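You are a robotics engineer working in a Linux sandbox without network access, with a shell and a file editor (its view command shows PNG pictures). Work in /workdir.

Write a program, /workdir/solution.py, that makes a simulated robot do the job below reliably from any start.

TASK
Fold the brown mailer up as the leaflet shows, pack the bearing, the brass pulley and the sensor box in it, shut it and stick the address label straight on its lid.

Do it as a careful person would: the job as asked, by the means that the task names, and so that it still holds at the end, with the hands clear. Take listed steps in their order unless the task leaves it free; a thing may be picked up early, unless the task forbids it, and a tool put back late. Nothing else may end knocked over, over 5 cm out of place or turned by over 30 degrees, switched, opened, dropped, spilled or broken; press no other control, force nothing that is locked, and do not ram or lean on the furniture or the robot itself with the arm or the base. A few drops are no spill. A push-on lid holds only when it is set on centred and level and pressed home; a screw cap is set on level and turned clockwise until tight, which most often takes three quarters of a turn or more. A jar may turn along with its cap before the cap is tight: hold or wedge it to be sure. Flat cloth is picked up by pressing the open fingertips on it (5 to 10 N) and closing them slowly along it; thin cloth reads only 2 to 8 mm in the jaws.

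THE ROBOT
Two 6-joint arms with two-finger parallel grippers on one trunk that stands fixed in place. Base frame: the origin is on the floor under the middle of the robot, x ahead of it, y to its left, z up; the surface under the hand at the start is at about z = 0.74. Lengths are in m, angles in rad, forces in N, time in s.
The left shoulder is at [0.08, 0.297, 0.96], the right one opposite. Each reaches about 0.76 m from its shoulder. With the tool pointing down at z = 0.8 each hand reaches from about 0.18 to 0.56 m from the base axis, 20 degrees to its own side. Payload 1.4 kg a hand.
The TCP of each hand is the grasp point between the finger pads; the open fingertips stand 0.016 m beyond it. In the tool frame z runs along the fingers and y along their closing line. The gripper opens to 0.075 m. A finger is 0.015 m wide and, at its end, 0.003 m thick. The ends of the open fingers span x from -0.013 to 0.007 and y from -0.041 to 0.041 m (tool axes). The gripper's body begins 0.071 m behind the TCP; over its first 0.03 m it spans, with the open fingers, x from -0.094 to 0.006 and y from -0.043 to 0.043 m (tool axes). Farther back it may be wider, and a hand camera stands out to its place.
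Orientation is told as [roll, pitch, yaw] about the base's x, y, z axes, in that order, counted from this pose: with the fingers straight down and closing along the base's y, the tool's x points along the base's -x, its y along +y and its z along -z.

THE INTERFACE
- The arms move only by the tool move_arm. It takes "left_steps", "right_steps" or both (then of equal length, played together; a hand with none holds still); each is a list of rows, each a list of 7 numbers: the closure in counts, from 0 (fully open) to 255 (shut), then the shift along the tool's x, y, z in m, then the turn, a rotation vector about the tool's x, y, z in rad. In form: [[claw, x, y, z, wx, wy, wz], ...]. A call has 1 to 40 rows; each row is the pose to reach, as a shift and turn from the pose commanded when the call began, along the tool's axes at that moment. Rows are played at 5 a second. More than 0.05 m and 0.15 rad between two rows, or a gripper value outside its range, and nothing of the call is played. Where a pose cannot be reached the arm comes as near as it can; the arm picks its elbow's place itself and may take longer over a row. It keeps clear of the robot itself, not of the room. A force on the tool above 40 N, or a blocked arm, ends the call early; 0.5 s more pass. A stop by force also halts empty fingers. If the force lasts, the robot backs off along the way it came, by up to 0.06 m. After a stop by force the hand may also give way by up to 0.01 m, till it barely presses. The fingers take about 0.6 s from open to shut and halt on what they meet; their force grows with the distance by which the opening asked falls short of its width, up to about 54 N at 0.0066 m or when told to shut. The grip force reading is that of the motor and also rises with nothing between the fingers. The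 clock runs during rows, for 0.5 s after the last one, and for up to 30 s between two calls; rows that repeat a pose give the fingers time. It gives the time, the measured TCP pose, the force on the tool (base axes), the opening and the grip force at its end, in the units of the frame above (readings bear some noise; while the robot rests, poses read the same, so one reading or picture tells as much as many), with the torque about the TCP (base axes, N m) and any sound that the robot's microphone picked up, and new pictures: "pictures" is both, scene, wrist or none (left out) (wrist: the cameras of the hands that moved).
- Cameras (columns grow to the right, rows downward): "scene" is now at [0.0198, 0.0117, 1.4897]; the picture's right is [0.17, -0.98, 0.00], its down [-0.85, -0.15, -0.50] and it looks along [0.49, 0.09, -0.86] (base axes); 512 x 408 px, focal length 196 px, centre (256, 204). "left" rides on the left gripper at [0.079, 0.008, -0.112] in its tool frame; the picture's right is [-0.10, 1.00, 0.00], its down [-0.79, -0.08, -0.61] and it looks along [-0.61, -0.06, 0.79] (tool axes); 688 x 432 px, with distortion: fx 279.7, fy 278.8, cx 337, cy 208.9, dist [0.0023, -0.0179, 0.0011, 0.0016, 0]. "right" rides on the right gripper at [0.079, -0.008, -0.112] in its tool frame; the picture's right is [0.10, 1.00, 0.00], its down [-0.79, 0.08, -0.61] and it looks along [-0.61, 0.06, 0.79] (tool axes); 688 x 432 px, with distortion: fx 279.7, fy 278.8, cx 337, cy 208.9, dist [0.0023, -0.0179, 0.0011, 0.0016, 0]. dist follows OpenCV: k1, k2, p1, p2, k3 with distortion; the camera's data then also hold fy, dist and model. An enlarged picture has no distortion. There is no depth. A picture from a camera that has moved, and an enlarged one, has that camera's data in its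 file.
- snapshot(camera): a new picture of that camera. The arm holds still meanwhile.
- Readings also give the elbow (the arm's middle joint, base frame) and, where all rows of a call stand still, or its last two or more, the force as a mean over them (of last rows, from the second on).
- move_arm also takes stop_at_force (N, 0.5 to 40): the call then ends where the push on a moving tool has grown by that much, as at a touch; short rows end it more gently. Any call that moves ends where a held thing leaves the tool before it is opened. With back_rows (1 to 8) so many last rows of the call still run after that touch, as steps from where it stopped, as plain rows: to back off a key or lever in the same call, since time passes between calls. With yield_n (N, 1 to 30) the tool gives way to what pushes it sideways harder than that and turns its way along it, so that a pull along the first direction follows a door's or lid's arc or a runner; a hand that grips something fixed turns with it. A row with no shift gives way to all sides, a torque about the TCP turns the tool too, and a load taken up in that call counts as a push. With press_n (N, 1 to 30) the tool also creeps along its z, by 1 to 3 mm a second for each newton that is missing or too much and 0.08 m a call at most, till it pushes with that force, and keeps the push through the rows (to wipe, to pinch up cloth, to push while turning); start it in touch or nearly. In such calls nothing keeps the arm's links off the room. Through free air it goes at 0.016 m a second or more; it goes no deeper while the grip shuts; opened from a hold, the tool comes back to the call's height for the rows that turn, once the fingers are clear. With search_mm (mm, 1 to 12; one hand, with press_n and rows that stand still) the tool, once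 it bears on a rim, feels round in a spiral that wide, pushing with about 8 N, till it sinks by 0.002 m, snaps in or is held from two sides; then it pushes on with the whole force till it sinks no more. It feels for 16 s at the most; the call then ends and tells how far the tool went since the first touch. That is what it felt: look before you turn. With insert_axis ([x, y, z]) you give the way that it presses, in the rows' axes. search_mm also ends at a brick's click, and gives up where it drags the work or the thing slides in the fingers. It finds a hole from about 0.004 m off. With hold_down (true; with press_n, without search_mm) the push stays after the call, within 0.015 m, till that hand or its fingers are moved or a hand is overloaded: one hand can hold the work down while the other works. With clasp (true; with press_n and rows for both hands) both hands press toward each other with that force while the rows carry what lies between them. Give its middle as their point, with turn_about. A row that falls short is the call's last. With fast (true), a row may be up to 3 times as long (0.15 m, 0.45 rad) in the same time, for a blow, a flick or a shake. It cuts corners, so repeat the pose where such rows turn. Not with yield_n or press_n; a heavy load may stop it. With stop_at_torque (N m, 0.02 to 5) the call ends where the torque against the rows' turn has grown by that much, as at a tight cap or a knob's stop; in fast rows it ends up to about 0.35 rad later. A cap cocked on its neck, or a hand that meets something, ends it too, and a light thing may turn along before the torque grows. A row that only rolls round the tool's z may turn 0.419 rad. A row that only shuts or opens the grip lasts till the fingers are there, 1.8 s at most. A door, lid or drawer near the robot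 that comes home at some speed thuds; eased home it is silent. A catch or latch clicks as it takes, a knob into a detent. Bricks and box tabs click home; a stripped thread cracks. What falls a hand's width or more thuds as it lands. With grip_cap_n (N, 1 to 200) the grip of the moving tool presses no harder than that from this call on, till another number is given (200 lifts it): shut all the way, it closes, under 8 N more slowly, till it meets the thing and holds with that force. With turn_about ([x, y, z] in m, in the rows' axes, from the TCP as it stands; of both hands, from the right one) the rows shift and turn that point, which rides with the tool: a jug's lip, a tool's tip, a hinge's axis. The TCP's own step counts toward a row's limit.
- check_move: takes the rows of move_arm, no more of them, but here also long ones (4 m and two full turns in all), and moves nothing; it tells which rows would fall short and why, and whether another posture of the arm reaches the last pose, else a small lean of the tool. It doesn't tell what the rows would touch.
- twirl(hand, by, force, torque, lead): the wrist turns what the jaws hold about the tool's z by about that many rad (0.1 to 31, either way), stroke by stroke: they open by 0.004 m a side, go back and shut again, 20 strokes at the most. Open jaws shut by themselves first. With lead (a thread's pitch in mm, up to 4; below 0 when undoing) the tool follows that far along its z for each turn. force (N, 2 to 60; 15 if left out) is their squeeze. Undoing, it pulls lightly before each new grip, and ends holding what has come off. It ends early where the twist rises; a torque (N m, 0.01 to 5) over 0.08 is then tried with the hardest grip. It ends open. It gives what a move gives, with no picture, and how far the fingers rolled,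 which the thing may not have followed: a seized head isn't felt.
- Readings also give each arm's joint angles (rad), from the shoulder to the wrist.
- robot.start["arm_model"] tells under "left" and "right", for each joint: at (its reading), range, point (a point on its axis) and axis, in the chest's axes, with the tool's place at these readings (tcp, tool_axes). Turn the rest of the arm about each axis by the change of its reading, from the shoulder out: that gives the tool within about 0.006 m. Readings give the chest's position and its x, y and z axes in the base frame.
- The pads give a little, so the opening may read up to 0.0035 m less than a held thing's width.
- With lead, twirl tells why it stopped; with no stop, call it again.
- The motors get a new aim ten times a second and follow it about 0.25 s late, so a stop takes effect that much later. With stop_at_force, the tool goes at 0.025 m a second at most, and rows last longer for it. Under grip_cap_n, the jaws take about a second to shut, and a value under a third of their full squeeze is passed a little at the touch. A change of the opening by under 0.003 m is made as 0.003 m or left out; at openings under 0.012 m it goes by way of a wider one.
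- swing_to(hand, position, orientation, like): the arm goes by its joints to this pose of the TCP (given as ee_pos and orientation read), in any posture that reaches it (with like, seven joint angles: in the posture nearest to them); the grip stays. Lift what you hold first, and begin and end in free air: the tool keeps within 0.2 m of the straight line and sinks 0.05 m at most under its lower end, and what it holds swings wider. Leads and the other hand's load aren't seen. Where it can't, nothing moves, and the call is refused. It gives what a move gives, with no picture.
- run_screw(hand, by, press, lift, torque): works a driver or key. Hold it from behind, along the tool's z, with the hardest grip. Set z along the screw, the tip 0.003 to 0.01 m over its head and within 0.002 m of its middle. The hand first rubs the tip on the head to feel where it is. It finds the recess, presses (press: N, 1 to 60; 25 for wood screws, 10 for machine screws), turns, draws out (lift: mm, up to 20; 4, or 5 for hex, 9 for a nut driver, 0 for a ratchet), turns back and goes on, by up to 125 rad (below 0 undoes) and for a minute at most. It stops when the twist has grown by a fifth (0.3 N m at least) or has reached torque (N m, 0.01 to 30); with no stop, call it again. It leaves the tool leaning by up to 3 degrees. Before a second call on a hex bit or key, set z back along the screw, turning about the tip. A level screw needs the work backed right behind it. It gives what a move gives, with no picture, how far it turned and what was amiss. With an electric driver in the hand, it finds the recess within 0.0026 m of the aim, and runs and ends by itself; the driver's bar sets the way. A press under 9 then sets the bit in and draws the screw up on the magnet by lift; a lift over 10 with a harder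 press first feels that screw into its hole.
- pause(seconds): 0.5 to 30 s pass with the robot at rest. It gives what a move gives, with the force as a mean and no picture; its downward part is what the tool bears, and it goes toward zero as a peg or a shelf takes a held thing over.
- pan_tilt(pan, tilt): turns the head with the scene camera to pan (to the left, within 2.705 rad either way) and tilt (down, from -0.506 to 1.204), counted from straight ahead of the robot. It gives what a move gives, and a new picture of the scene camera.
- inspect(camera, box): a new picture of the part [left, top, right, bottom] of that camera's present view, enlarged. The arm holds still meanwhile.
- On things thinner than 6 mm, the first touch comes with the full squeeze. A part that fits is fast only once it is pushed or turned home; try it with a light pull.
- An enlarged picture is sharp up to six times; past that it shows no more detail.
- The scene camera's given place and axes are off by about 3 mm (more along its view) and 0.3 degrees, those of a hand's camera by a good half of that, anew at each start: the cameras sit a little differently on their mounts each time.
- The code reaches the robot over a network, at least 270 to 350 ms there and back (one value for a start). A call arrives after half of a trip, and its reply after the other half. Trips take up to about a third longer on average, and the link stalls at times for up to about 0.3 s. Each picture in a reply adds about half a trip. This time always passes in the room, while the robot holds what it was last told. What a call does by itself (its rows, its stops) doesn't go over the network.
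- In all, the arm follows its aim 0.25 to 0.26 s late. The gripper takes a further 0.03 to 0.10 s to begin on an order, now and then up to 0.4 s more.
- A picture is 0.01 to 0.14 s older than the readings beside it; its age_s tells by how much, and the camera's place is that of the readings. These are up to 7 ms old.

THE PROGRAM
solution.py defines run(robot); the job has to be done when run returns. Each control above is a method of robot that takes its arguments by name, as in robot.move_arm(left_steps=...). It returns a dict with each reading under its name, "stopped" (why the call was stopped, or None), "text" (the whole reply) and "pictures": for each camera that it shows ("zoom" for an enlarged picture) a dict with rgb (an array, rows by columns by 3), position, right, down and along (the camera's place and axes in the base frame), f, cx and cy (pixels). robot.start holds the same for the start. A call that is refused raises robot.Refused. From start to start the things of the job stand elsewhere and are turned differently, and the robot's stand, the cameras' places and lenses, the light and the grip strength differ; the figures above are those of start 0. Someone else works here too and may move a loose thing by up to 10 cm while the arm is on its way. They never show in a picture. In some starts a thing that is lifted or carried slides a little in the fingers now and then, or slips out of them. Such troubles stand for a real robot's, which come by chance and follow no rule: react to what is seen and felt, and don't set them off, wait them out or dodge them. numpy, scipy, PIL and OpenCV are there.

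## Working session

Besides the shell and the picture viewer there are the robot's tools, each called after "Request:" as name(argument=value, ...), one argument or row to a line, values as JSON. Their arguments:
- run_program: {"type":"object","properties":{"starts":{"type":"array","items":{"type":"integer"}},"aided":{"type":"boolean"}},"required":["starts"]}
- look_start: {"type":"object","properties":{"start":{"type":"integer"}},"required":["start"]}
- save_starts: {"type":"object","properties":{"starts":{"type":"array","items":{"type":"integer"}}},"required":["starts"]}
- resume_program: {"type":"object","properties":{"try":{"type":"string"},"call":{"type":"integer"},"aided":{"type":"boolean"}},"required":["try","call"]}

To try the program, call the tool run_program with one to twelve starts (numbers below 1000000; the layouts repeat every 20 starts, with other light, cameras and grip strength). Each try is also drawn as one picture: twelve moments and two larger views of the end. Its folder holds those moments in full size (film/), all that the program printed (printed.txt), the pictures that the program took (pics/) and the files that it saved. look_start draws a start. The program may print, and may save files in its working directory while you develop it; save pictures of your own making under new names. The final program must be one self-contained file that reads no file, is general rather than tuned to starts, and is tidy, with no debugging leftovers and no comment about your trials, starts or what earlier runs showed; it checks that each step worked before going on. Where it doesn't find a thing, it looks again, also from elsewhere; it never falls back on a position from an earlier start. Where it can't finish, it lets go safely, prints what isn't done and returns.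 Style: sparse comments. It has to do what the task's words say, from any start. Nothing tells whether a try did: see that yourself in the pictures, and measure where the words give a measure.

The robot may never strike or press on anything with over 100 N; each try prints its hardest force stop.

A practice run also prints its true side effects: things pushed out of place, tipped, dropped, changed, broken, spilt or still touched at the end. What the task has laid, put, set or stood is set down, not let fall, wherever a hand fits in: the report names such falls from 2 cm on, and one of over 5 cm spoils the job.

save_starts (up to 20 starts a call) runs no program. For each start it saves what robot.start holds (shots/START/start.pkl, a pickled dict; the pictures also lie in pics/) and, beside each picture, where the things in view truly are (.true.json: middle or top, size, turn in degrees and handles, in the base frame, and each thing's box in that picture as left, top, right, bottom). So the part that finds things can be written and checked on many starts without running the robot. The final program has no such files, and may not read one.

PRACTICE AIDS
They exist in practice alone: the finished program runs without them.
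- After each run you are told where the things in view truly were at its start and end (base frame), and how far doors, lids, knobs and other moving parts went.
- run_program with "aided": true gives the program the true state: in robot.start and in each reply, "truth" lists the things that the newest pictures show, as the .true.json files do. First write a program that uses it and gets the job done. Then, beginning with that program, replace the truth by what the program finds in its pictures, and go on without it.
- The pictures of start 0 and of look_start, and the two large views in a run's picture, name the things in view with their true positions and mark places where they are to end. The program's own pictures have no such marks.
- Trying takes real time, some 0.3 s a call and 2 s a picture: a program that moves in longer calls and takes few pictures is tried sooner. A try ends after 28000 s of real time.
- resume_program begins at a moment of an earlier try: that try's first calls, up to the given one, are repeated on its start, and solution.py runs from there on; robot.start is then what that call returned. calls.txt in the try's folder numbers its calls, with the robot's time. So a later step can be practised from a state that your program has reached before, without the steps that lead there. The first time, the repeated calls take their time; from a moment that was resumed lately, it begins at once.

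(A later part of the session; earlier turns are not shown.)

```bash
cd /workdir && cat src/a_core.py
```

```text
import contextlib
import copy
import functools
import itertools
import re

import cv2
import numpy as np
from scipy.optimize import least_squares
from scipy.spatial.transform import Rotation

X, Y, Z = np.eye(3)
MM = 0.001
DEG = np.pi / 180
TABLE = 0.74
HANDS = ('left', 'right')
SIDE = {'left': 1, 'right': -1}
OTHER = {'left': 'right', 'right': 'left'}


class Failed(Exception):
    pass


# ---------------------------------------------------------------- geometry

DOWN = np.diag([-1.0, 1.0, -1.0])


def rot(v):
    return Rotation.from_rotvec(v).as_matrix()


def rotvec(R):
    return Rotation.from_matrix(R).as_rotvec()


def unit(v):
    return np.asarray(v, float) / np.linalg.norm(v)


def units(V):
    return V / (np.linalg.norm(V, axis=-1, keepdims=True) + 1e-12)


def wrap(a, period=2 * np.pi):
    return (a + period / 2) % period - period / 2


def heading(a):
    return np.array([np.cos(a), np.sin(a), 0.0])


def tool(yaw=0.0, lean=None, by=0.0):
    """Fingers down and turned by yaw, then the hand's body leant toward `lean`."""
    R = rot(Z * yaw) @ DOWN
    return R if lean is None else rot(np.cross(Z, unit(lean)) * by) @ R


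# ---------------------------------------------------------------- arm model

TIP = 0.016
OPEN = 0.075
WRIST = np.array([-0.044, 0.0, -0.1663 - TIP])
UPPER, FORE, CRANK, HAND = 0.264, 0.2522, 0.2402, 0.074
LIMITS = np.array([[-2.58, 3.02], [-1.536, 2.059], [0.035, 3.054],
                   [-1.536, 1.536], [-1.536, 1.536], [-2.059, 2.059]])
STIFFNESS = np.array([70.0, 75.0, 65.0, 10.0, 10.0, 10.0])


def shoulder(h):
    return np.array([0.06, 0.3 * SIDE[h], 0.96])


def forward(h, q):
    """Fingertip place, tool axes, and each joint's point and axis."""
    f = heading(-SIDE[h] * q[0])
    n = np.array([-f[1], f[0], 0.0])

    def link(a):
        return np.sin(a) * f + np.cos(a) * Z

    pitch = q[1] + q[2] + q[3]
    s = shoulder(h) + 0.02 * f
    e = s + UPPER * link(q[1])
    w = e + FORE * link(q[1] + q[2] - CRANK)
    p = w + HAND * link(pitch)
    z = np.cos(q[4]) * link(pitch) + np.sin(q[4]) * n
    a = link(pitch - np.pi / 2)
    x = -np.cos(q[5]) * a - np.sin(q[5]) * np.cross(z, a)
    R = np.column_stack([x, np.cross(z, x), z])
    return p - R @ WRIST, R, np.array([shoulder(h), s, e, w, p, p]), np.array([-SIDE[h] * Z, n, n, n, a, z])


def inverse(h, p, R):
    """Joint angles and their least margin to a limit (negative: out of reach)."""
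    w = p + R @ WRIST - shoulder(h)
    az = np.arctan2(w[1], w[0])
    f = heading(az)
    z = R[:, 2]
    pitch = np.arctan2(z @ f, z[2]) % (2 * np.pi)
    e = np.sin(pitch) * Z - np.cos(pitch) * f
    a = w @ f - 0.02 - HAND * np.sin(pitch), w[2] - HAND * np.cos(pitch)
    d = np.hypot(*a)
    bend = np.arccos(np.clip((d * d - UPPER ** 2 - FORE ** 2) / (2 * UPPER * FORE), -1, 1))
    lift = np.arctan2(*a) - np.arctan2(FORE * np.sin(bend), UPPER + FORE * np.cos(bend))
    q = np.array([-SIDE[h] * az, lift, bend + CRANK, pitch - lift - bend - CRANK,
                  np.arcsin(np.clip(z[1] * f[0] - z[0] * f[1], -1, 1)),
                  np.arctan2(R[:, 1] @ e, -R[:, 0] @ e)])
    return q, min((q - LIMITS[:, 0]).min(), (LIMITS[:, 1] - q).min(), 8 * (UPPER + FORE - d))


class Aim:
    """Where the point between the fingertips is to be, with the opening and the push to exert."""

    def __init__(self, p, R, gap, push=(0, 0, 0), twist=(0, 0, 0)):
        self.p, self.R, self.gap = np.array(p, float), R, gap
        self.push, self.twist = np.array(push, float), np.array(twist, float)

    def but(self, shift=0.0, **new):
        a = Aim(**{**vars(self), **new})
        a.p = a.p + shift
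        return a

    def toward(self, b, t):
        def mix(u, v):
            return u + (v - u) * t
        return Aim(mix(self.p, b.p), self.R @ rot(rotvec(self.R.T @ b.R) * t), mix(self.gap, b.gap),
                   mix(self.push, b.push), mix(self.twist, b.twist))


class Arms:
    """Moves the soft arms in true coordinates, allowing for joint errors and joint springs."""

    def __init__(self, robot):
        self.robot = robot
        self.reply = robot.start
        self.offset = {h: np.zeros(6) for h in HANDS}
        self.trim = {h: np.zeros(6) for h in HANDS}
        self.shift = np.zeros(3)
        self.sent, self.aim = {}, {}
        self.clicked, self.unsure = False, set()
        for h in HANDS:
            self.resync(h, self.gap(h))

    def read(self, h):
        R = Rotation.from_euler('xyz', self.reply[h + '_orientation']).as_matrix() @ DOWN
        return np.array(self.reply[h + '_ee_pos']) + TIP * R[:, 2], R

    def joints(self, h):
        return inverse(h, *self.read(h))[0]

    def pose(self, h):
        p, R = forward(h, self.joints(h) + self.offset[h])[:2]
        return p + self.shift, R

    def gap(self, h):
        return self.reply[h + '_finger_gap']

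    def force(self, h):
        return np.array(self.reply[h + '_ft_force'])

    def resync(self, h, gap):
        self.sent[h] = self.read(h)
        self.aim[h] = Aim(*self.pose(h), gap)
        self.trim[h] = np.zeros(6)

    def command(self, h, a):
        q = inverse(h, a.p - self.shift, a.R)[0]
        p, _, points, axes = forward(h, q)
        load = np.cross(axes, p - points) @ a.push + axes @ a.twist
        q = q - self.offset[h] + self.trim[h] + load / STIFFNESS
        p, R = forward(h, np.clip(q, LIMITS[:, 0] + 0.01, LIMITS[:, 1] - 0.01))[:2]
        return p, R

    def reseat(self, *hands):
        """Rows count from the last command, which a call cut short leaves in doubt; a swing in free air fixes it anew."""
        for h in self.unsure & set(hands):
            self.trim[h] = np.zeros(6)
            p, R = self.command(h, self.aim[h])
            with contextlib.suppress(self.robot.Refused):
                self.reply = self.robot.swing_to(hand=h, position=(p - TIP * R[:, 2]).tolist(),
                                                 orientation=Rotation.from_matrix(R @ DOWN).as_euler('xyz').tolist())
                self.sent[h] = p, R
                self.unsure.remove(h)

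    def count(self, h, a, b, step, turn):
        was, now = self.command(h, a), self.command(h, b)
        n = max(np.linalg.norm(b.p - a.p) / step, np.linalg.norm(now[0] - was[0]) / 0.04,
                np.linalg.norm(rotvec(was[1].T @ now[1])) / turn, np.linalg.norm(b.push - a.push) / 5)
        return max(1, int(np.ceil(n - 1e-6)))

    def plan(self, ways, step, turn):
        """Rows for each hand; ways with equally many aims keep in step."""
        legs = {h: list(zip([self.aim[h]] + way[:-1], way)) for h, way in ways.items()}
        counts = {h: [self.count(h, a, b, step, turn) for a, b in legs[h]] for h in ways}
        if len(set(map(len, ways.values()))) == 1:
            counts = dict.fromkeys(ways, np.max(list(counts.values()), 0))
        rows = {h: [] for h in ways}
        for h in ways:
            p, R = self.sent[h]
            for (a, b), n in zip(legs[h], counts[h]):
                for k in range(1, n + 1):
                    c = a.toward(b, k / n)
                    q, Q = self.command(h, c)
                    spin = rotvec(R.T @ Q)
                    far = np.linalg.norm(q - p) + TIP * np.linalg.norm(spin)
                    m = int(max(far / 0.048, np.linalg.norm(spin) / 0.145)) + 1
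                    rows[h] += [(c, p + (q - p) * j / m, R @ rot(spin * j / m)) for j in range(1, m + 1)]
                    p, R = q, Q
        return rows

    def play(self, rows, pictures, options):
        """Sends the rows; returns how many of them were played before a stop, or None if there was none."""
        n = max(map(len, rows.values()))
        for r in rows.values():
            r += r[-1:] * (n - len(r))
        for i in range(0, n, 40):
            steps = {}
            for h, r in rows.items():
                p, R = self.sent[h]
                steps[h + '_steps'] = [
                    [int(round(255 * np.clip(1 - a.gap / OPEN, 0, 1)))]
                    + (R.T @ (q - TIP * Q[:, 2] - p) + TIP * Z).tolist() + rotvec(R.T @ Q).tolist()
                    for a, q, Q in r[i:i + 40]]
            self.reply = self.robot.move_arm(pictures=pictures if i + 40 >= n else 'none', **steps, **options)
            self.clicked |= 'click' in self.reply['text']
            stop, short = self.reply['stopped'], re.search(r'row (\d+): the arm would meet', self.reply['text'])
            row = re.search(r'row (\d+)', stop or '')
            last = min(n, i + (int(row[1]) if row else int(short[1]) - 1 if short else 40)) - 1
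            if last >= 0:
                for h, r in rows.items():
                    self.aim[h], self.sent[h] = r[last][0], r[last][1:]
            if stop or 'short by' in self.reply['text']:
                self.unsure.update(HANDS)
                print('!!', (stop or '')[:90], last, 'of', n, [l[:5] + l[56:220] for l in self.reply['text'].split('\n') if 'short by' in l])  #DBG
            if stop or short:
                return last
        return None

    def go(self, ways, step=0.035, turn=0.135, pictures='none', resume=2, **options):
        """Plays a list of aims for each hand given; after a stop the pushes are taken up again, a little eased."""
        rows = self.plan(ways, step, turn)
        done = self.play(rows, pictures, options)
        if not self.reply['stopped']:
            return done is None
        hit = [h for h in HANDS if h + ' hand' in self.reply['stopped']]
        was = dict(self.aim)
        for h in HANDS:
            self.resync(h, was[h].gap)
        if not resume:
            return False

        def eased(h, a):
            return a.but(push=a.push * 0.8) if h in hit and np.linalg.norm(a.push) > 9 else a

        again = {h: [was[h].but(push=was[h].push / 5), eased(h, was[h])] for h in HANDS if h in ways or was[h].push.any()}
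        for h in again:
            again[h] += [eased(h, a) for a, _, _ in rows[h][done:]] if h in ways else again[h][-1:] * (max(map(len, rows.values())) - done)
        return self.go(again, step, turn, pictures, resume - 1, **options)

    def settle(self, *hands, within=1.2 * MM, tries=2, **options):
        """Trims away the lag that friction leaves in free air."""
        for _ in range(tries):
            off = [h for h in hands if np.linalg.norm(self.pose(h)[0] - self.aim[h].p) > within]
            if not off:
                return
            for h in off:
                a = self.aim[h]
                lag = inverse(h, a.p - self.shift, a.R)[0] - self.offset[h] - self.joints(h)
                self.trim[h] = np.clip(self.trim[h] + lag, -0.025, 0.025)
            self.go({h: [self.aim[h]] for h in off}, **options)
```

```bash
cd /workdir && cat src/c_fold.py
```

```text
# ---------------------------------------------------------------- folding

def polar(angle):
    return np.array([np.cos(angle * DEG), np.sin(angle * DEG)])


def span(a, b, step):
    return np.linspace(a, b, int(np.ceil(abs(b - a) / step)) + 1)


def blend(t, keys):
    return np.array([np.interp(t, list(keys), column) for column in zip(*keys.values())])


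class Folder:
    """Folds the mailer. Places are in mm: toward the hand's own side, toward the lid, and up."""

    def __init__(self, arms, box):
        self.arms, self.box = arms, box
        self.rise = {h: 0.0 for h in HANDS}

    def axes(self, h):
        return self.box.R * [-SIDE[h], 1, 1]

    def place(self, h, at, R, gap, push, finger):
        """The aim that puts the middle of the fingertips, or the tip toward `finger`, at this place."""
        M = self.axes(h)
        lever = np.zeros(3) if finger is None else R[:, 1] * np.sign(R[:, 1] @ M @ finger) * gap * MM / 2
        p = self.box.centre + M @ at * MM + Z * self.rise[h]
        return Aim(p - lever, R, gap * MM, M @ push, np.cross(lever, M @ push))

    def aim(self, h, at, pose, gap=0, push=(0, 0, 0), finger=None):
        """pose: the camera's turn from the front to the hand's own side, then the leans to that side and the front."""
        yaw, out, front = np.array(pose) * DEG
        lean = self.axes(h) @ [np.tan(out), 1e-9 - np.tan(front), 0]
        R = tool(self.box.yaw + np.pi / 2 - SIDE[h] * yaw, lean, np.arctan(np.linalg.norm(lean)))
        corner = max(4 * R[2, 0], -6 * R[2, 0]) + 2.5 * abs(R[2, 1])
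        return self.place(h, at + corner * Z, R, gap, push, finger)

    def slanted(self, h, at, up, edge, push=(0, 0, 0), gap=0, finger=None):
        """Fingers that slant along `up`, their pads along `edge` and the camera away from it."""
        M, up = self.axes(h), unit(up)
        x = M @ unit((up @ edge) * up - edge)
        return self.place(h, at, np.column_stack([x, np.cross(x, M @ up), -M @ up]), gap, push, finger)

    def touched(self, h, sunk=3):
        """Takes the height at which the fingertip bears as the true one."""
        a = self.arms.aim[h]
        self.rise[h] += np.clip(self.arms.pose(h)[0][2] - a.p[2] - sunk * MM - 0.1 * MM * a.push[2], -8 * MM, 8 * MM)

    def hold(self, h, u, v, pose, force=18):
        a = self.aim(h, (u, v, 2.6), pose)
        return [a.but(Z * z * MM) for z in (70, 22, 11, 7, 3.5, 0)] + [a.but(push=-Z * f) for f in (1, 2, 4, force)]

    def land(self, h, at, pose, gap=0, finger=None):
        a = self.aim(h, (*at, 0), pose, gap, finger=finger)
        return ([a.but(Z * z * MM) for z in (70, 22, 11, 7, 3.5, 0, -3)]
                + [self.aim(h, (*at, -3), pose, gap, (0, 0, -f), finger) for f in (1, 2, 4)])

    def clear(self, h, by=0.07):
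        a = self.arms.aim[h].but(push=0 * Z, twist=0 * Z)
        return [a, a.but(Z * by)]

    def pry(self, h, hinge, length, pose, thrust, lift, angle):
        """Presses a pad on the edge of a flat panel and turns the panel up by friction."""
        A = self.arms
        hinge = np.array([*hinge, 0.0])

        def at(t, out=0.0, push=(0, 0), spin=(0, 0)):
            c, s = polar(t)
            radial, across = s * Z + c * X, c * Z - s * X
            f = -push[0] * X - push[1] * Z - spin[0] * radial + spin[1] * across
            return self.aim(h, hinge + (length + out) * radial, pose, 70, f, X)

        def turning(angles):
            return [at(t, spin=(thrust * (1 - t / 300), lift * min(1, 0.15 + t / 12))) for t in angles]

        first = 390 / length
        for attempt in range(5):
            if attempt:
                A.go({h: [at(12), at(12, 11)] + self.land(h, (hinge + (length + 11) * X)[:2], pose, 70, X)[2:]})
            self.touched(h)
            way = [at(0, s, (f, 5)) for s, f in ((10, 1), (10, 2), (8, 3), (4, 3.5), (0, 3.5), (0, 4.5))]
            way += [at(0, 0, (f, 5)) for f in span(5.5, max(5.5, thrust), 2)]
            way += [at(0, 0, (thrust, down)) for down in (3, 1, 0)]
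            A.go({h: way + turning(first * np.array([0.12, 0.37, 0.62, 1]))})
            self.note('edge', h, OTHER[h])
            if (at(0).p - A.pose(h)[0]) @ self.axes(h) @ X < 0.022:
                break
        return turning(span(1.6 * first, angle, 0.9 * first)), [at(angle - 8, spin=(thrust / 3, lift / 3)), at(angle - 15, 2), at(angle - 15, 14)]

    def pinch(self, h, grip, wide, force):
        """Comes from the side to a panel that has been turned up a little, and shuts the jaws on it."""
        side, under = self.axes(h) @ X, grip.R[:, 1] * SIDE[h]
        way = [grip.but(side * u * MM + Z * z * MM - under * 0.008, gap=wide * MM + 0.016)
               for u, z in ((36, 30), (36, 8), (34, 0), (22, 0), (10, 0))]
        self.arms.go({h: way + [grip.but(gap=wide * MM)] + [grip] * 5}, grip_cap_n=force)

    def on_ear(self, h, wall, push=0.0):
        """The aim for jaws that hold a front ear, with the front wall at this angle."""
        c, s = polar(wall)
        t, n = np.array([0, -c, s]), np.array([0, s, c])
        up = unit([0.64 - 0.12 * s, 0.2, 0.75])
        w = unit(up - (up @ t) * t)
        return self.slanted(h, (85, -51.5, 1.3) + 36 * t + 17 * w, up, -t, push * (n - 0.5 * X))

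    def front_wall(self, h):
        """Turns up an ear and lifts the front wall by it."""
        A, o = self.arms, OTHER[h]
        pose = (-5, 7, -7)
        A.go({h: [self.aside(h)] + self.land(h, (144, -72), pose, 70, X), o: self.hold(o, 36, -24, (58, 34, -4), 21)})
        up, off = self.pry(h, (85, -72), 48.3, pose, 6, 3, 48)
        A.go({h: up + up[-1:] + off})
        self.pinch(h, self.on_ear(h, 0), 24, 18)
        self.note('ear pinched', h, o, look=(85, -70))
        way = [self.on_ear(h, t, min(7.5, t / 3)) for t in span(6, 64, 7)]
        A.go({h: way + way[-1:]})
        self.note('lifted', h, o, look=(85, -70))
        free = self.on_ear(h, 28).but(gap=0.024)
        A.go({h: [self.on_ear(h, 44, 2), self.on_ear(h, 28), free, free, free.but(-free.R[:, 2] * 0.04)]}, grip_cap_n=200)

    def on_wall(self, h, wall, gap=0, push=(0, 0), depth=24, u=72, least=72):
        """The aim for jaws astride the end of the front wall, the outer pad on its top edge."""
        t, n = np.array([0, *polar(180 - wall)]), np.array([0, *polar(90 - wall)])
        hand = np.array([0, *polar(180 - max(wall, least))])
        slant = np.interp(wall, (40, 76), (32, 41)) * DEG
        p = (u, -51.5, 1.3) + 54 * t - depth * hand - 1.3 * n * (gap > 0)
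        return self.slanted(h, np.maximum(p, (0, -200, 6)), np.cos(slant) * hand + np.sin(slant) * X, -X, (0, *push), gap, -Y)

    def front_over(self, h):
        """Gets behind the front wall, pushes it up, then grips it and bends it over."""
        A, o = self.arms, OTHER[h]
        if not A.aim[o].push.any():
            A.go({o: self.hold(o, 36, -24, (58, 34, -4), 21)})
        start = self.on_wall(h, 15, 70, least=82).but(-self.axes(h) @ Y * 0.010)
        way = [self.aim(h, (115, -75, 80), (45, 28, -2), 70), start.but(Z * 0.055), start.but(Z * 0.015), start]
        way += [self.on_wall(h, 18, 70, (2, -0.5)), self.on_wall(h, 20, 70, (5, 1))]
        for t in span(26, 76, 8):
            thrust, across = np.interp(t, (35, 70), (4.5, 0)), np.interp(t, (20, 34, 76), (1.5, 4.5, 5.5))
            push = across * polar(90 - t) - thrust * polar(180 - t)
            way.append(self.on_wall(h, t, np.interp(t, (30, 76), (70, 34)), push, np.interp(t, (35, 76), (20, 24))))
        A.go({h: way + way[-1:]})
        self.note('pushed', h, o, look=(0, -51))
        A.go({h: [self.on_wall(h, 76, 20, (4, 0)), self.on_wall(h, 78, 0, (2, -1))] + [self.on_wall(h, 80, 0, (0, -3))] * 4})
        self.note('gripped', h, o, look=(0, -51))
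        A.go({o: self.clear(o, 0.03) + [self.aside(o)]})
        way = [self.on_wall(h, t, 0, (0, -5)).but(twist=-0.3 * self.box.u) for t in span(86, 144, 8)]
        A.go({h: way + way[-1:]})
        self.note('bent', h, look=(0, -51))
        free = self.on_wall(h, 82).but(gap=0.03)
        way = [self.on_wall(h, t, 0, (0, -3)) for t in span(130, 82, 12)]
        A.go({h: way + [free, free, free.but(Z * 0.05)]})
        self.note('released', h, look=(0, -51))

    def on_wing(self, h, wall, push=(0, 0)):
        """The aim for jaws that hold a wing, with the back wall and the lid at this angle."""
        t = np.array([0, *polar(min(wall * 1.04, 141))])
        up = unit([0.66, -0.28, 0.7])
        p = np.array([77, *((51.5, 1.3) + 53 * polar(wall))]) + 58 * t + 30 * unit(up - (up @ t) * t) - 8 * up
        return self.slanted(h, p, up, t, (0, *push))

    def press_wall(self, h, wall, force=0.0, above=0.0):
        """The aim for a fingertip on the outside of the back wall, bent far over."""
        v, z = (51.5, 1.3) + 43 * polar(wall) + 1.3 * polar(wall - 90)
        return self.aim(h, (45, v, z + above), (90, 28, -15), 0, (0, *(force * polar(max(wall, 154) + 90))))

    def crease_back(self, h):
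        """Presses the back wall down so far that it springs back nearly upright; this hand follows with the wing."""
        A, o = self.arms, OTHER[h]
        beside = self.aim(o, (145, 15, 65), (30, 32, -8))
        A.go({o: self.clear(o, 0.02) + [beside, self.press_wall(o, 131, 0, 35), self.press_wall(o, 131, 0, 5)]})
        way = [(132, 1), (135, 3), (138, 5), (143, 7), (148, 9), (152, 11), (155, 13), (157, 15)] + [(158, 16.5)] * 3
        A.go({h: [self.on_wing(h, t, (0, -2)) for t, _ in way], o: [self.press_wall(o, t, f) for t, f in way]})
        self.note('wall down', h, o, look=(0, 51))
        A.go({h: [self.on_wing(h, t, (0, -2.5)) for t in (150, 143, 136, 136, 136)],
              o: [self.press_wall(o, 150, 6), self.press_wall(o, 143, 2), self.press_wall(o, 133), self.press_wall(o, 133, 0, 35), beside]})
        A.go({o: [self.aside(o)]})

    def back_wall(self, h):
        """Turns up a wing of the lid, and by it bends the back wall over."""
        A, o = self.arms, OTHER[h]
        pose = (-10, 6, 18)
        A.go({h: self.land(h, (133, 166), pose, 70, X), o: self.clear(o, 0.04) + self.hold(o, 55, 150, (35, 24, 24))})
        up, off = self.pry(h, (77, 166), 45, pose, 6.5, 3.5, 55)
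        A.go({h: up + up[-1:] + off})
        self.pinch(h, self.on_wing(h, 0), 28, 14)
        self.note('wing pinched', h, o)
        A.go({o: self.clear(o, 0.05) + self.hold(o, 40, 5, (80, 21, 3), 21)})
        way = [self.on_wing(h, t, min(3.5, t / 6) * polar(90 + t)) for t in span(6, 74, 10)]
        A.go({h: way + [self.on_wing(h, t) for t in (62, 50, 38)]})
        A.go({o: self.clear(o, 0.06) + self.hold(o, 132, -5, (-15, 32, -6), 22)})
        self.note('moved', h, o)
        way = [self.on_wing(h, t, t / 32 * polar(np.interp(t, (0, 105, 136), (90, 195, 265)))).but(-Z * 0.004 * (t < 110))
               for t in span(50, 136, 10)]
        A.go({h: way + way[-1:]})
        self.note('wall 136', h, o, look=(0, 51))
        self.crease_back(h)
        way = [self.on_wing(h, t, (0, (90 - t) / 15)) for t in span(126, 90, 12)]
        free = way[-1].but(gap=0.03)
        A.go({h: way + [free, free, free.but(-free.R[:, 2] * 0.05)]}, grip_cap_n=200)
        self.note('released', h, o, look=(0, 51))

    def steady(self, h, box=None, depth=26, u=56):
        """Grips the front wall, slides the mailer to a new place and presses it down there."""
        def at(wall, gap=0, down=0):
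            return self.on_wall(h, wall, gap, (0, -down), depth, u)
        wide = at(82).but(gap=0.04)
        way = [self.aside(h), wide.but(Z * 0.05), wide] + [at(82)] * 4
        self.box = box or self.box
        self.arms.go({h: way + [at(84)] * 2 + [at(86, 0, 4), at(88, 0, 16)]}, step=0.02)

    def aside(self, h):
        return self.aim(h, (165, -20, 110), (30, 15, 8))

    def sweep(self, h, end, poses, back):
        """Sweeps an ear of the back (end 1) or front (end -1) wall through the angles that the poses are given for."""
        A, first, last = self.arms, min(poses), max(poses)

        def at(t, r=36, push=0.0):
            u, v = (85, 56 if end > 0 else 53) + r * polar(-t) + 4 * polar(90 - t)
            f = push * polar(-90 - t)
            return self.aim(h, (u, v * end, 19 if end > 0 else 14), blend(t, poses), 0, (f[0], f[1] * end, 0))

        side, start = self.axes(h) @ X, at(first, 42)
        A.go({h: [start.but(side * 0.04 + Z * 0.06), start.but(side * 0.03 + Z * 0.01), start]})
        way = [at(t, 38, max(0, t / 110, (t - 110) / 16)) for t in span(first + 20, last, 15)]
        A.go({h: way + way[-1:]})
        self.note('ear over', h, look=(85, 0))
        way = [at(t) for t in span(last - 20, back, 20)]
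        A.go({h: way + [way[-1].but(side * 0.04 + Z * 0.05)]})
        self.note('ear free', h, look=(85, 0))

    def ears(self, h):
        """Folds both ears of a side in; the back one takes two strokes, as the hand has to get round the wing."""
        self.sweep(h, 1, {-30: (5, 55, 24), 30: (0, 55, 30), 95: (-10, 58, 28)}, 65)
        self.sweep(h, -1, {-30: (55, 28, 18), 0: (55, 28, 18), 75: (75, 32, 10), 156: (82, 45, -5)}, 75)
        self.sweep(h, 1, {20: (90, 47, 43), 60: (90, 44, 34), 120: (90, 41, 26), 156: (90, 41, 30)}, 75)

    def upright(self, h):
        """Pulls the back wall upright by its ear."""
        def at(wall, gap=0, push=0, u=85):
            v, z = (51.5, 1.3) + 30 * polar(wall) + 25 * polar(wall + 90)
            return self.aim(h, (u, v, z - 3), (0, 0, 0.6 * wall - 8), gap, (0, -push / 4, -push)).but(twist=self.box.u * push / 35)
        A = self.arms
        wide = at(72, 50, u=88)
        A.go({h: [wide.but(Z * 0.06 - self.box.v * 0.02), wide.but(Z * 0.02), wide, at(72, 20)] + [at(72)] * 4}, grip_cap_n=200)
        A.go({h: [at(77, 0, 3), at(83, 0, 6), at(89, 0, 9)] + [at(94, 0, 11)] * 3})
        self.note('ear down', h, look=(85, 0))
        free = at(90, 30)
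        A.go({h: [at(90, 0, 3), at(90)] + [free] * 3 + [free.but(Z * 0.05 - self.box.v * 0.03)]})
        self.note('let go', h, look=(85, 0))

    def let_go(self, h, gap=0.03, by=0.07):
        a = self.arms.aim[h].but(push=0 * Z, twist=0 * Z)
        self.arms.go({h: [a] + [a.but(gap=gap)] * 3 + [a.but(-a.R[:, 2] * by, gap=gap), self.aside(h)]}, grip_cap_n=200)

    def side_top(self, h, thrust=4):
        """Turns up the inner wall of a side and bends it well over."""
        A, v, pose = self.arms, -30, (-6, 6, 20)
        A.go({h: self.land(h, (212, v), pose, 70, X)})
        way = self.pry(h, (125, v), 75.5, pose, thrust, 2, 30)[0]
        way += [self.aim(h, (u, v, z), pose, 70, (-f, 0, 0), X) for u, z, f in ((170, 42, 2), (150, 44, 1.5), (128, 44, 1.5), (112, 41, 1))]
        way += [self.aim(h, (105, v, 34), pose, 70, (-0.5, 0, -1), X)] * 2
        A.go({h: way})
        self.note('top bent', h, look=(120, 0))
        A.go({h: [self.aim(h, (u, v, z), pose, 70, finger=X) for u, z in ((118, 52), (140, 70), (165, 85))] + [self.aside(h).but(gap=OPEN)]})
        self.note('top free', h, look=(120, 0))

    def side_wall(self, h):
        """Shovels the outer wall up, then squeezes the inner wall down over the ears till its tab is in the slot."""
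        A, v = self.arms, -20

        def at(u, z, out, gap, push=(0, 0)):
            return self.aim(h, (u, v, z), (0, out, 22), gap, (push[0], 0, push[1]), X)

        way = [at(185, 50, 42, 75)] + self.land(h, (160, v), (0, 42, 22), 75, X)[1:]
        A.go({h: way})
        self.touched(h)
        way = [at(u, 0, 42, 75, (-f, -1.5)) for u, f in ((156, 1), (150, 2), (144, 3), (140, 4), (139, 5))]
        for t in (3, 7, 12, *span(19, 92, 10)):
            thrust, across = np.interp(t, (20, 60), (5, 0.5)), np.interp(t, (0, 25, 90), (0.5, 3, 4))
            u, z = (88.3, 1.3) + np.interp(t, (10, 50, 90), (50, 43, 39)) * polar(t) + 2 * polar(t - 90)
            way.append(at(u, z, 42, 75, across * polar(t + 90) - thrust * polar(t)))
        A.go({h: way + way[-1:]})
        self.note('side up', h, look=(85, 0))

    def side_down(self, h):
        """Squeezes the inner wall down over the ears, then drags it lower till its tab clicks into the slot."""
        A, v = self.arms, -20

        def at(u, z, out, gap, push=(0, 0)):
            return self.aim(h, (u, v, z), (0, out, 22), gap, (push[0], 0, push[1]), X)

        A.go({h: [at(90, z, out, gap, (-f, -d)) for z, out, gap, f, d in (
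            (40, 40, 56, 4, 0.5), (39, 34, 44, 4, 1), (37, 27, 42, 3.5, 1), (33, 20, 40, 3, 1.5), (26, 10, 38, 2, 3), (20, 2, 36, 1, 3))]})
        A.clicked = False

        def rolled(roll, down, grip):
            return self.on_side(h, 0, down, 20, -roll).but(twist=SIDE[h] * self.box.v * min(1, roll / 8) * grip / 30)

        A.go({h: [at(90, 20, 0, gap, (-1, -2)) for gap in (28, 20, 14)] + [rolled(0, 2, 0)] * 8}, grip_cap_n=10)
        self.note('light', h, look=(85, 0))
        for name, grip, way in (
                ('dragged', 10, [rolled(0, down, 0) for down in (6, 11, 16, 20, 23, 26, 26, 26, 2)]),
                ('rolled', 20, [rolled(roll, 10, 20) for roll in (6, 12, 18, 24, 24)]),
                ('rolled back', 10, [rolled(roll, 8, 10) for roll in (18, 12, 6, 0, -3, -3, 0, 0)]),
                ('hard', 54, [rolled(roll, 7 + roll / 2, 54) for roll in (0, 0, 4, 8, 12, 15, 15, 15)]),
                ('hard back', 10, [rolled(roll, 8, 10) for roll in (15, 12, 6, 0, -3, -3, 0, 0)]),
                ('dragged again', 10, [rolled(0, down, 0) for down in (6, 11, 16, 20, 23, 26, 26, 26, 2)])):
            if not A.clicked:
                A.go({h: way}, grip_cap_n=grip)
                self.note(name, h, look=(85, 0))
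        if not A.clicked:
            raise Failed('a side wall does not latch')
        A.go({h: [self.on_side(h, 0, 0, 20)] + [self.on_side(h, 30, 0, 20)] * 3 + [self.on_side(h, 30, z=70)]}, grip_cap_n=200)

    def on_side(self, h, gap=0, down=0, z=26, out=0):
        return self.aim(h, (85 - out / 2, -20, z), (0, out, 22), gap, (0, 0, -down))

    def hold_side(self, h, box=None):
        """Grips a finished side wall, slides the mailer to a new place and presses it down there."""
        over = [] if self.arms.aim[h].push.any() else [self.on_side(h, 30, z=70)]
        self.arms.go({h: over + [self.on_side(h, 30)] + [self.on_side(h)] * 5}, grip_cap_n=200)
        self.box = box or self.box
        way = [self.on_side(h, 0, f).but(twist=SIDE[h] * self.box.v * f / 30) for f in (0, 0, 4, 12)]
        self.arms.go({h: way}, step=0.02)

    def by_wing(self, h, u, v, gap, push=(0, 0, 0), z=110):
        """The aim for jaws that come from the side, astride the upright lid; the left ones pass under the tuck flap."""
        up, edge = ((0.83, 0.03, 0.56), -Z) if h == 'left' else ((0.76, -0.03, 0.65), Z)
        return self.slanted(h, (u, 53 + v, z), up, edge, push, gap)

    def hold_lid(self, h):
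        way = [self.aside(h), self.by_wing(h, 150, 0, 44, z=150), self.by_wing(h, 125, 0, 44), self.by_wing(h, 56, 0, 44)]
        self.arms.go({h: way + [self.by_wing(h, 56, 0, 0)] * 6 + [self.by_wing(h, 56, 0, 0, (0, 0, -7))]}, grip_cap_n=200)

    def wing(self, h):
        """Sweeps a wing forward with one finger till it is inside the jaws."""
        path = (145, 22, 0, 0), (111, 20, 0, 0), (110, 0, 0.5, 1), (107, -18, 1, 2), (96, -30, 1.5, 1.5), (78, -33, 2, 0), (64, -31, 2, -0.5), (52, -27, 2, 0)
        self.arms.go({h: [self.by_wing(h, 145, 0, 54, z=125)] + [self.by_wing(h, u, v + 27, 54, (-inward, -forward, 0)) for u, v, inward, forward in path]})
        self.note('wing over', h, OTHER[h], look=(85, 50))

    def first_wing(self, h):
        """Squeezes the wing so far that it springs back square."""
        A = self.arms
        self.wing(h)
        A.go({h: [self.by_wing(h, 51, -7, 17, (-1, 0, 0))] * 5}, grip_cap_n=200)
        A.go({h: [self.by_wing(h, u, -7, gap) for u, gap in ((62, 17), (75, 17), (100, 20), (135, 20))] + [self.aside(h)]})
        self.note('wing free', h, OTHER[h], look=(85, 50))

    def last_wing(self, h):
        """Folds the second wing while the other hand holds the tuck flap, then holds the lid through it."""
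        A, o = self.arms, OTHER[h]
        way = [self.aside(o).but(Z * 0.09)] + [self.on_lid(o, 89, along, 0, gap) for along, gap in ((165, 36), (112, 36))]
        A.go({o: way + [self.on_lid(o, 89, 112)] * 5 + [self.on_lid(o, 89, 112, push=(-8, 0))]})
        self.note('flap pinched', h, o, look=(0, 50))
        for _ in range(3):
            A.go({h: [self.by_wing(h, 56, 0, gap) for gap in (0, 30, 44, 44)]})
            self.wing(h)
            A.go({h: [self.by_wing(h, 51, -7, 17, (-1, 0, 0))] * 2 + [self.by_wing(h, 52, -1.3, 0)] * 4 + [self.by_wing(h, 52, -1.3, 0, (0, 0, -7))]})
            self.note('wing squeezed', h, o, look=(85, 50))
            if A.gap(h) > 1.4 * CARD:
                break
        else:
            raise Failed('a wing of the lid does not fold')
        A.go({o: [self.on_lid(o, 89, along, 0, gap) for along, gap in ((112, 0), (112, 30), (112, 30), (165, 30))]})

    def on_lid(self, h, lid, along, over=0.0, gap=0, push=(0, 0), lean=None, finger=None):
        """The aim for jaws at the lid's far edge; `lid` is its slope, `along` and `over` count from its hinge."""
        t, n = np.array([0, *polar(180 - lid)]), np.array([0, *polar(90 - lid)])
        hand = t if lean is None else np.array([0, *polar(90 + lean)])
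        return self.slanted(h, (-10, 52.3, 54.5) + along * t + over * n, hand + 0.85 * X, -X, push[0] * t + push[1] * n, gap, finger)

    def flap(self, h):
        """Pushes the tuck flap over with one finger while the other hand holds the lid, then squeezes it against the lid."""
        A, o = self.arms, OTHER[h]
        held, rest, bias = A.aim[o], None, 0.0

        def at(angle, force, lead=0):
            up, front = r * polar(angle + lead)
            return self.on_lid(h, 89, 100 + up, 3 - front - give, 54, force * polar(-90 - angle - lead / 3), finger=-Y)

        def push(way):
            A.go({h: way, o: [held.but(push=held.push - self.box.v * f, twist=self.box.u * f * 0.06) for f in (a.push @ self.box.v for a in way)]})
            tip = (A.pose(h)[0] - self.on_lid(h, 89, 100, 3, 54, finger=-Y).p) / MM
            return np.array([tip[2], -tip @ self.box.v - 0.3 * np.linalg.norm(way[-1].push)])

        for _ in range(3):
            force, t, r, give = 7.0, 10.0, 39.0, bias
            start = self.on_lid(h, 89, 100 + r, 20, 54, finger=-Y)
            A.go({h: [start.but(Z * 0.032), start], o: [held] * 2})
            A.settle(h)
            tip = push([at(0, 2), at(4, 4), at(8, 5), at(8, 5)])
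            if rest is None:
                rest, bias = A.pose(o)[0], np.clip(tip[1] - 6.5, -8, 12)
            for _ in range(16):
                tip = push([at(t, force, min(lead, 112 - t)) for lead in (6, 12, 12)])
                give = bias + np.clip(2 * (rest - A.pose(o)[0]) @ self.box.v / MM, -6, 10)
                tip[1] -= give
                was, t, r = t, np.arctan2(tip[1], tip[0]) / DEG, np.clip(np.linalg.norm(tip) + 2, 35, 39)
                self.note('flap %.0f r %.0f give %.0f force %.1f' % (t, np.linalg.norm(tip), give, force), h, o, look=(0, 50))
                force = min(force + np.clip((was + 13 - t) / 8, -1.2, 1.2), 14)
                if t > 95 or np.linalg.norm(tip) < 20:
                    break
            if t > 95:
                way = [self.on_lid(h, 89, along, 1.5 - give / 2, gap, (-share * force, 0), finger=Y) for along, gap, share in
                       ((89, 44, 0.85), (88, 38, 0.8), (85, 33, 0.7), (82, 29, 0.5), (82, 26, 0.3), (82, 26, 0.15), (82, 26, 0.1))]
                A.go({h: way, o: [held]}, grip_cap_n=200)
                self.note('flap held', h, o, look=(0, 50))
                if (A.pose(h)[0] - way[-1].p) @ self.box.v < 0.009:
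                    return
            A.go({h: [A.aim[h].but(push=0 * Z, twist=0 * Z, gap=0.054)] * 2, o: [held] * 2})
        raise Failed('the tuck flap does not fold')

    def shut(self, h):
        """Squeezes the tuck flap, lowers the lid by it and lets the flap spring out behind the front wall."""
        A = self.arms
        o = OTHER[h]
        A.go({o: [self.by_wing(o, u, -5, gap) for u, gap in ((52, 0), (52, 14), (52, 14), (75, 16), (100, 20), (135, 20))] + [self.aside(o)]})
        self.note('flap squeezed', h, look=(0, 50))
        way = [self.on_lid(h, t, 82, 1.5, 26, finger=Y).but(push=-Z * 4, twist=self.box.u * 0.15) for t in span(84, 37, 10)]
        A.go({h: way + way[-1:]})
        self.note('lowered', h, look=(0, 0))
        A.go({h: [self.on_lid(h, t, 81, 1.3, gap, (0, -3), lean, Y) for t, lean, gap in
                  ((31, 55, 26), (26, 55, 26), (22, 53, 26), (18, 50, 27), (18, 50, 27))]})
        self.note('entered', h, look=(0, 0))
        A.go({h: [self.on_lid(h, t, 80, 1.3, gap, (0, -3.5), lean, Y) for t, lean, gap in ((17, 35, 33), (15, 15, 46), (13, 8, 56))]})
        self.note('unrolled', h, look=(0, 0))
        A.go({h: [self.on_lid(h, t, 80, 1.3, 56, (0, -f), 8, Y) for t, f in ((10, 5), (4, 7), (0, 9), (-1, 10), (-1, 10))]})
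        self.note('home', h, look=(0, 0))
        way = [self.on_lid(h, 0, 80, 1.3, 56, (0, -f), 8, Y) for f in (6, 3, 1.5, 0)]
        A.go({h: way + [way[-1].but(Z * z * MM) for z in (3, 6, 10, 15, 22, 32, 50, 100)]})
        self.note('off', h, look=(0, 0))

    def press_lid(self, h):
        a = self.aim(h, (0, -36, 51), (90, 25, 5))
        way = [a.but(Z * z * MM) for z in (70, 45, 35, 28, 22, 16, 11, 7, 3.5, 0)] + [a.but(push=-Z * f) for f in (2, 4, 7, 7, 3, 1.5, 0)]
        self.arms.go({h: way + [a.but(Z * z * MM) for z in (3, 6, 10, 15, 20, 30, 40, 70)]})

    def shove(self, box):
        """Pushes the mailer on to a new place with a fingertip of each hand on its front wall."""
        def way(h, places):
            return [self.aim(h, (60, v, z), (90, 22, 8)) for v, z in places]
        ways = {h: [self.aside(h)] + way(h, ((-76, 90), (-74, 32), (-58, 30))) for h in HANDS}
        self.box = box
        self.arms.go({h: ways[h] + way(h, ((-57, 30), (-57, 30), (-72, 32), (-75, 90))) + [self.aside(h)] for h in HANDS}, step=0.02)
```

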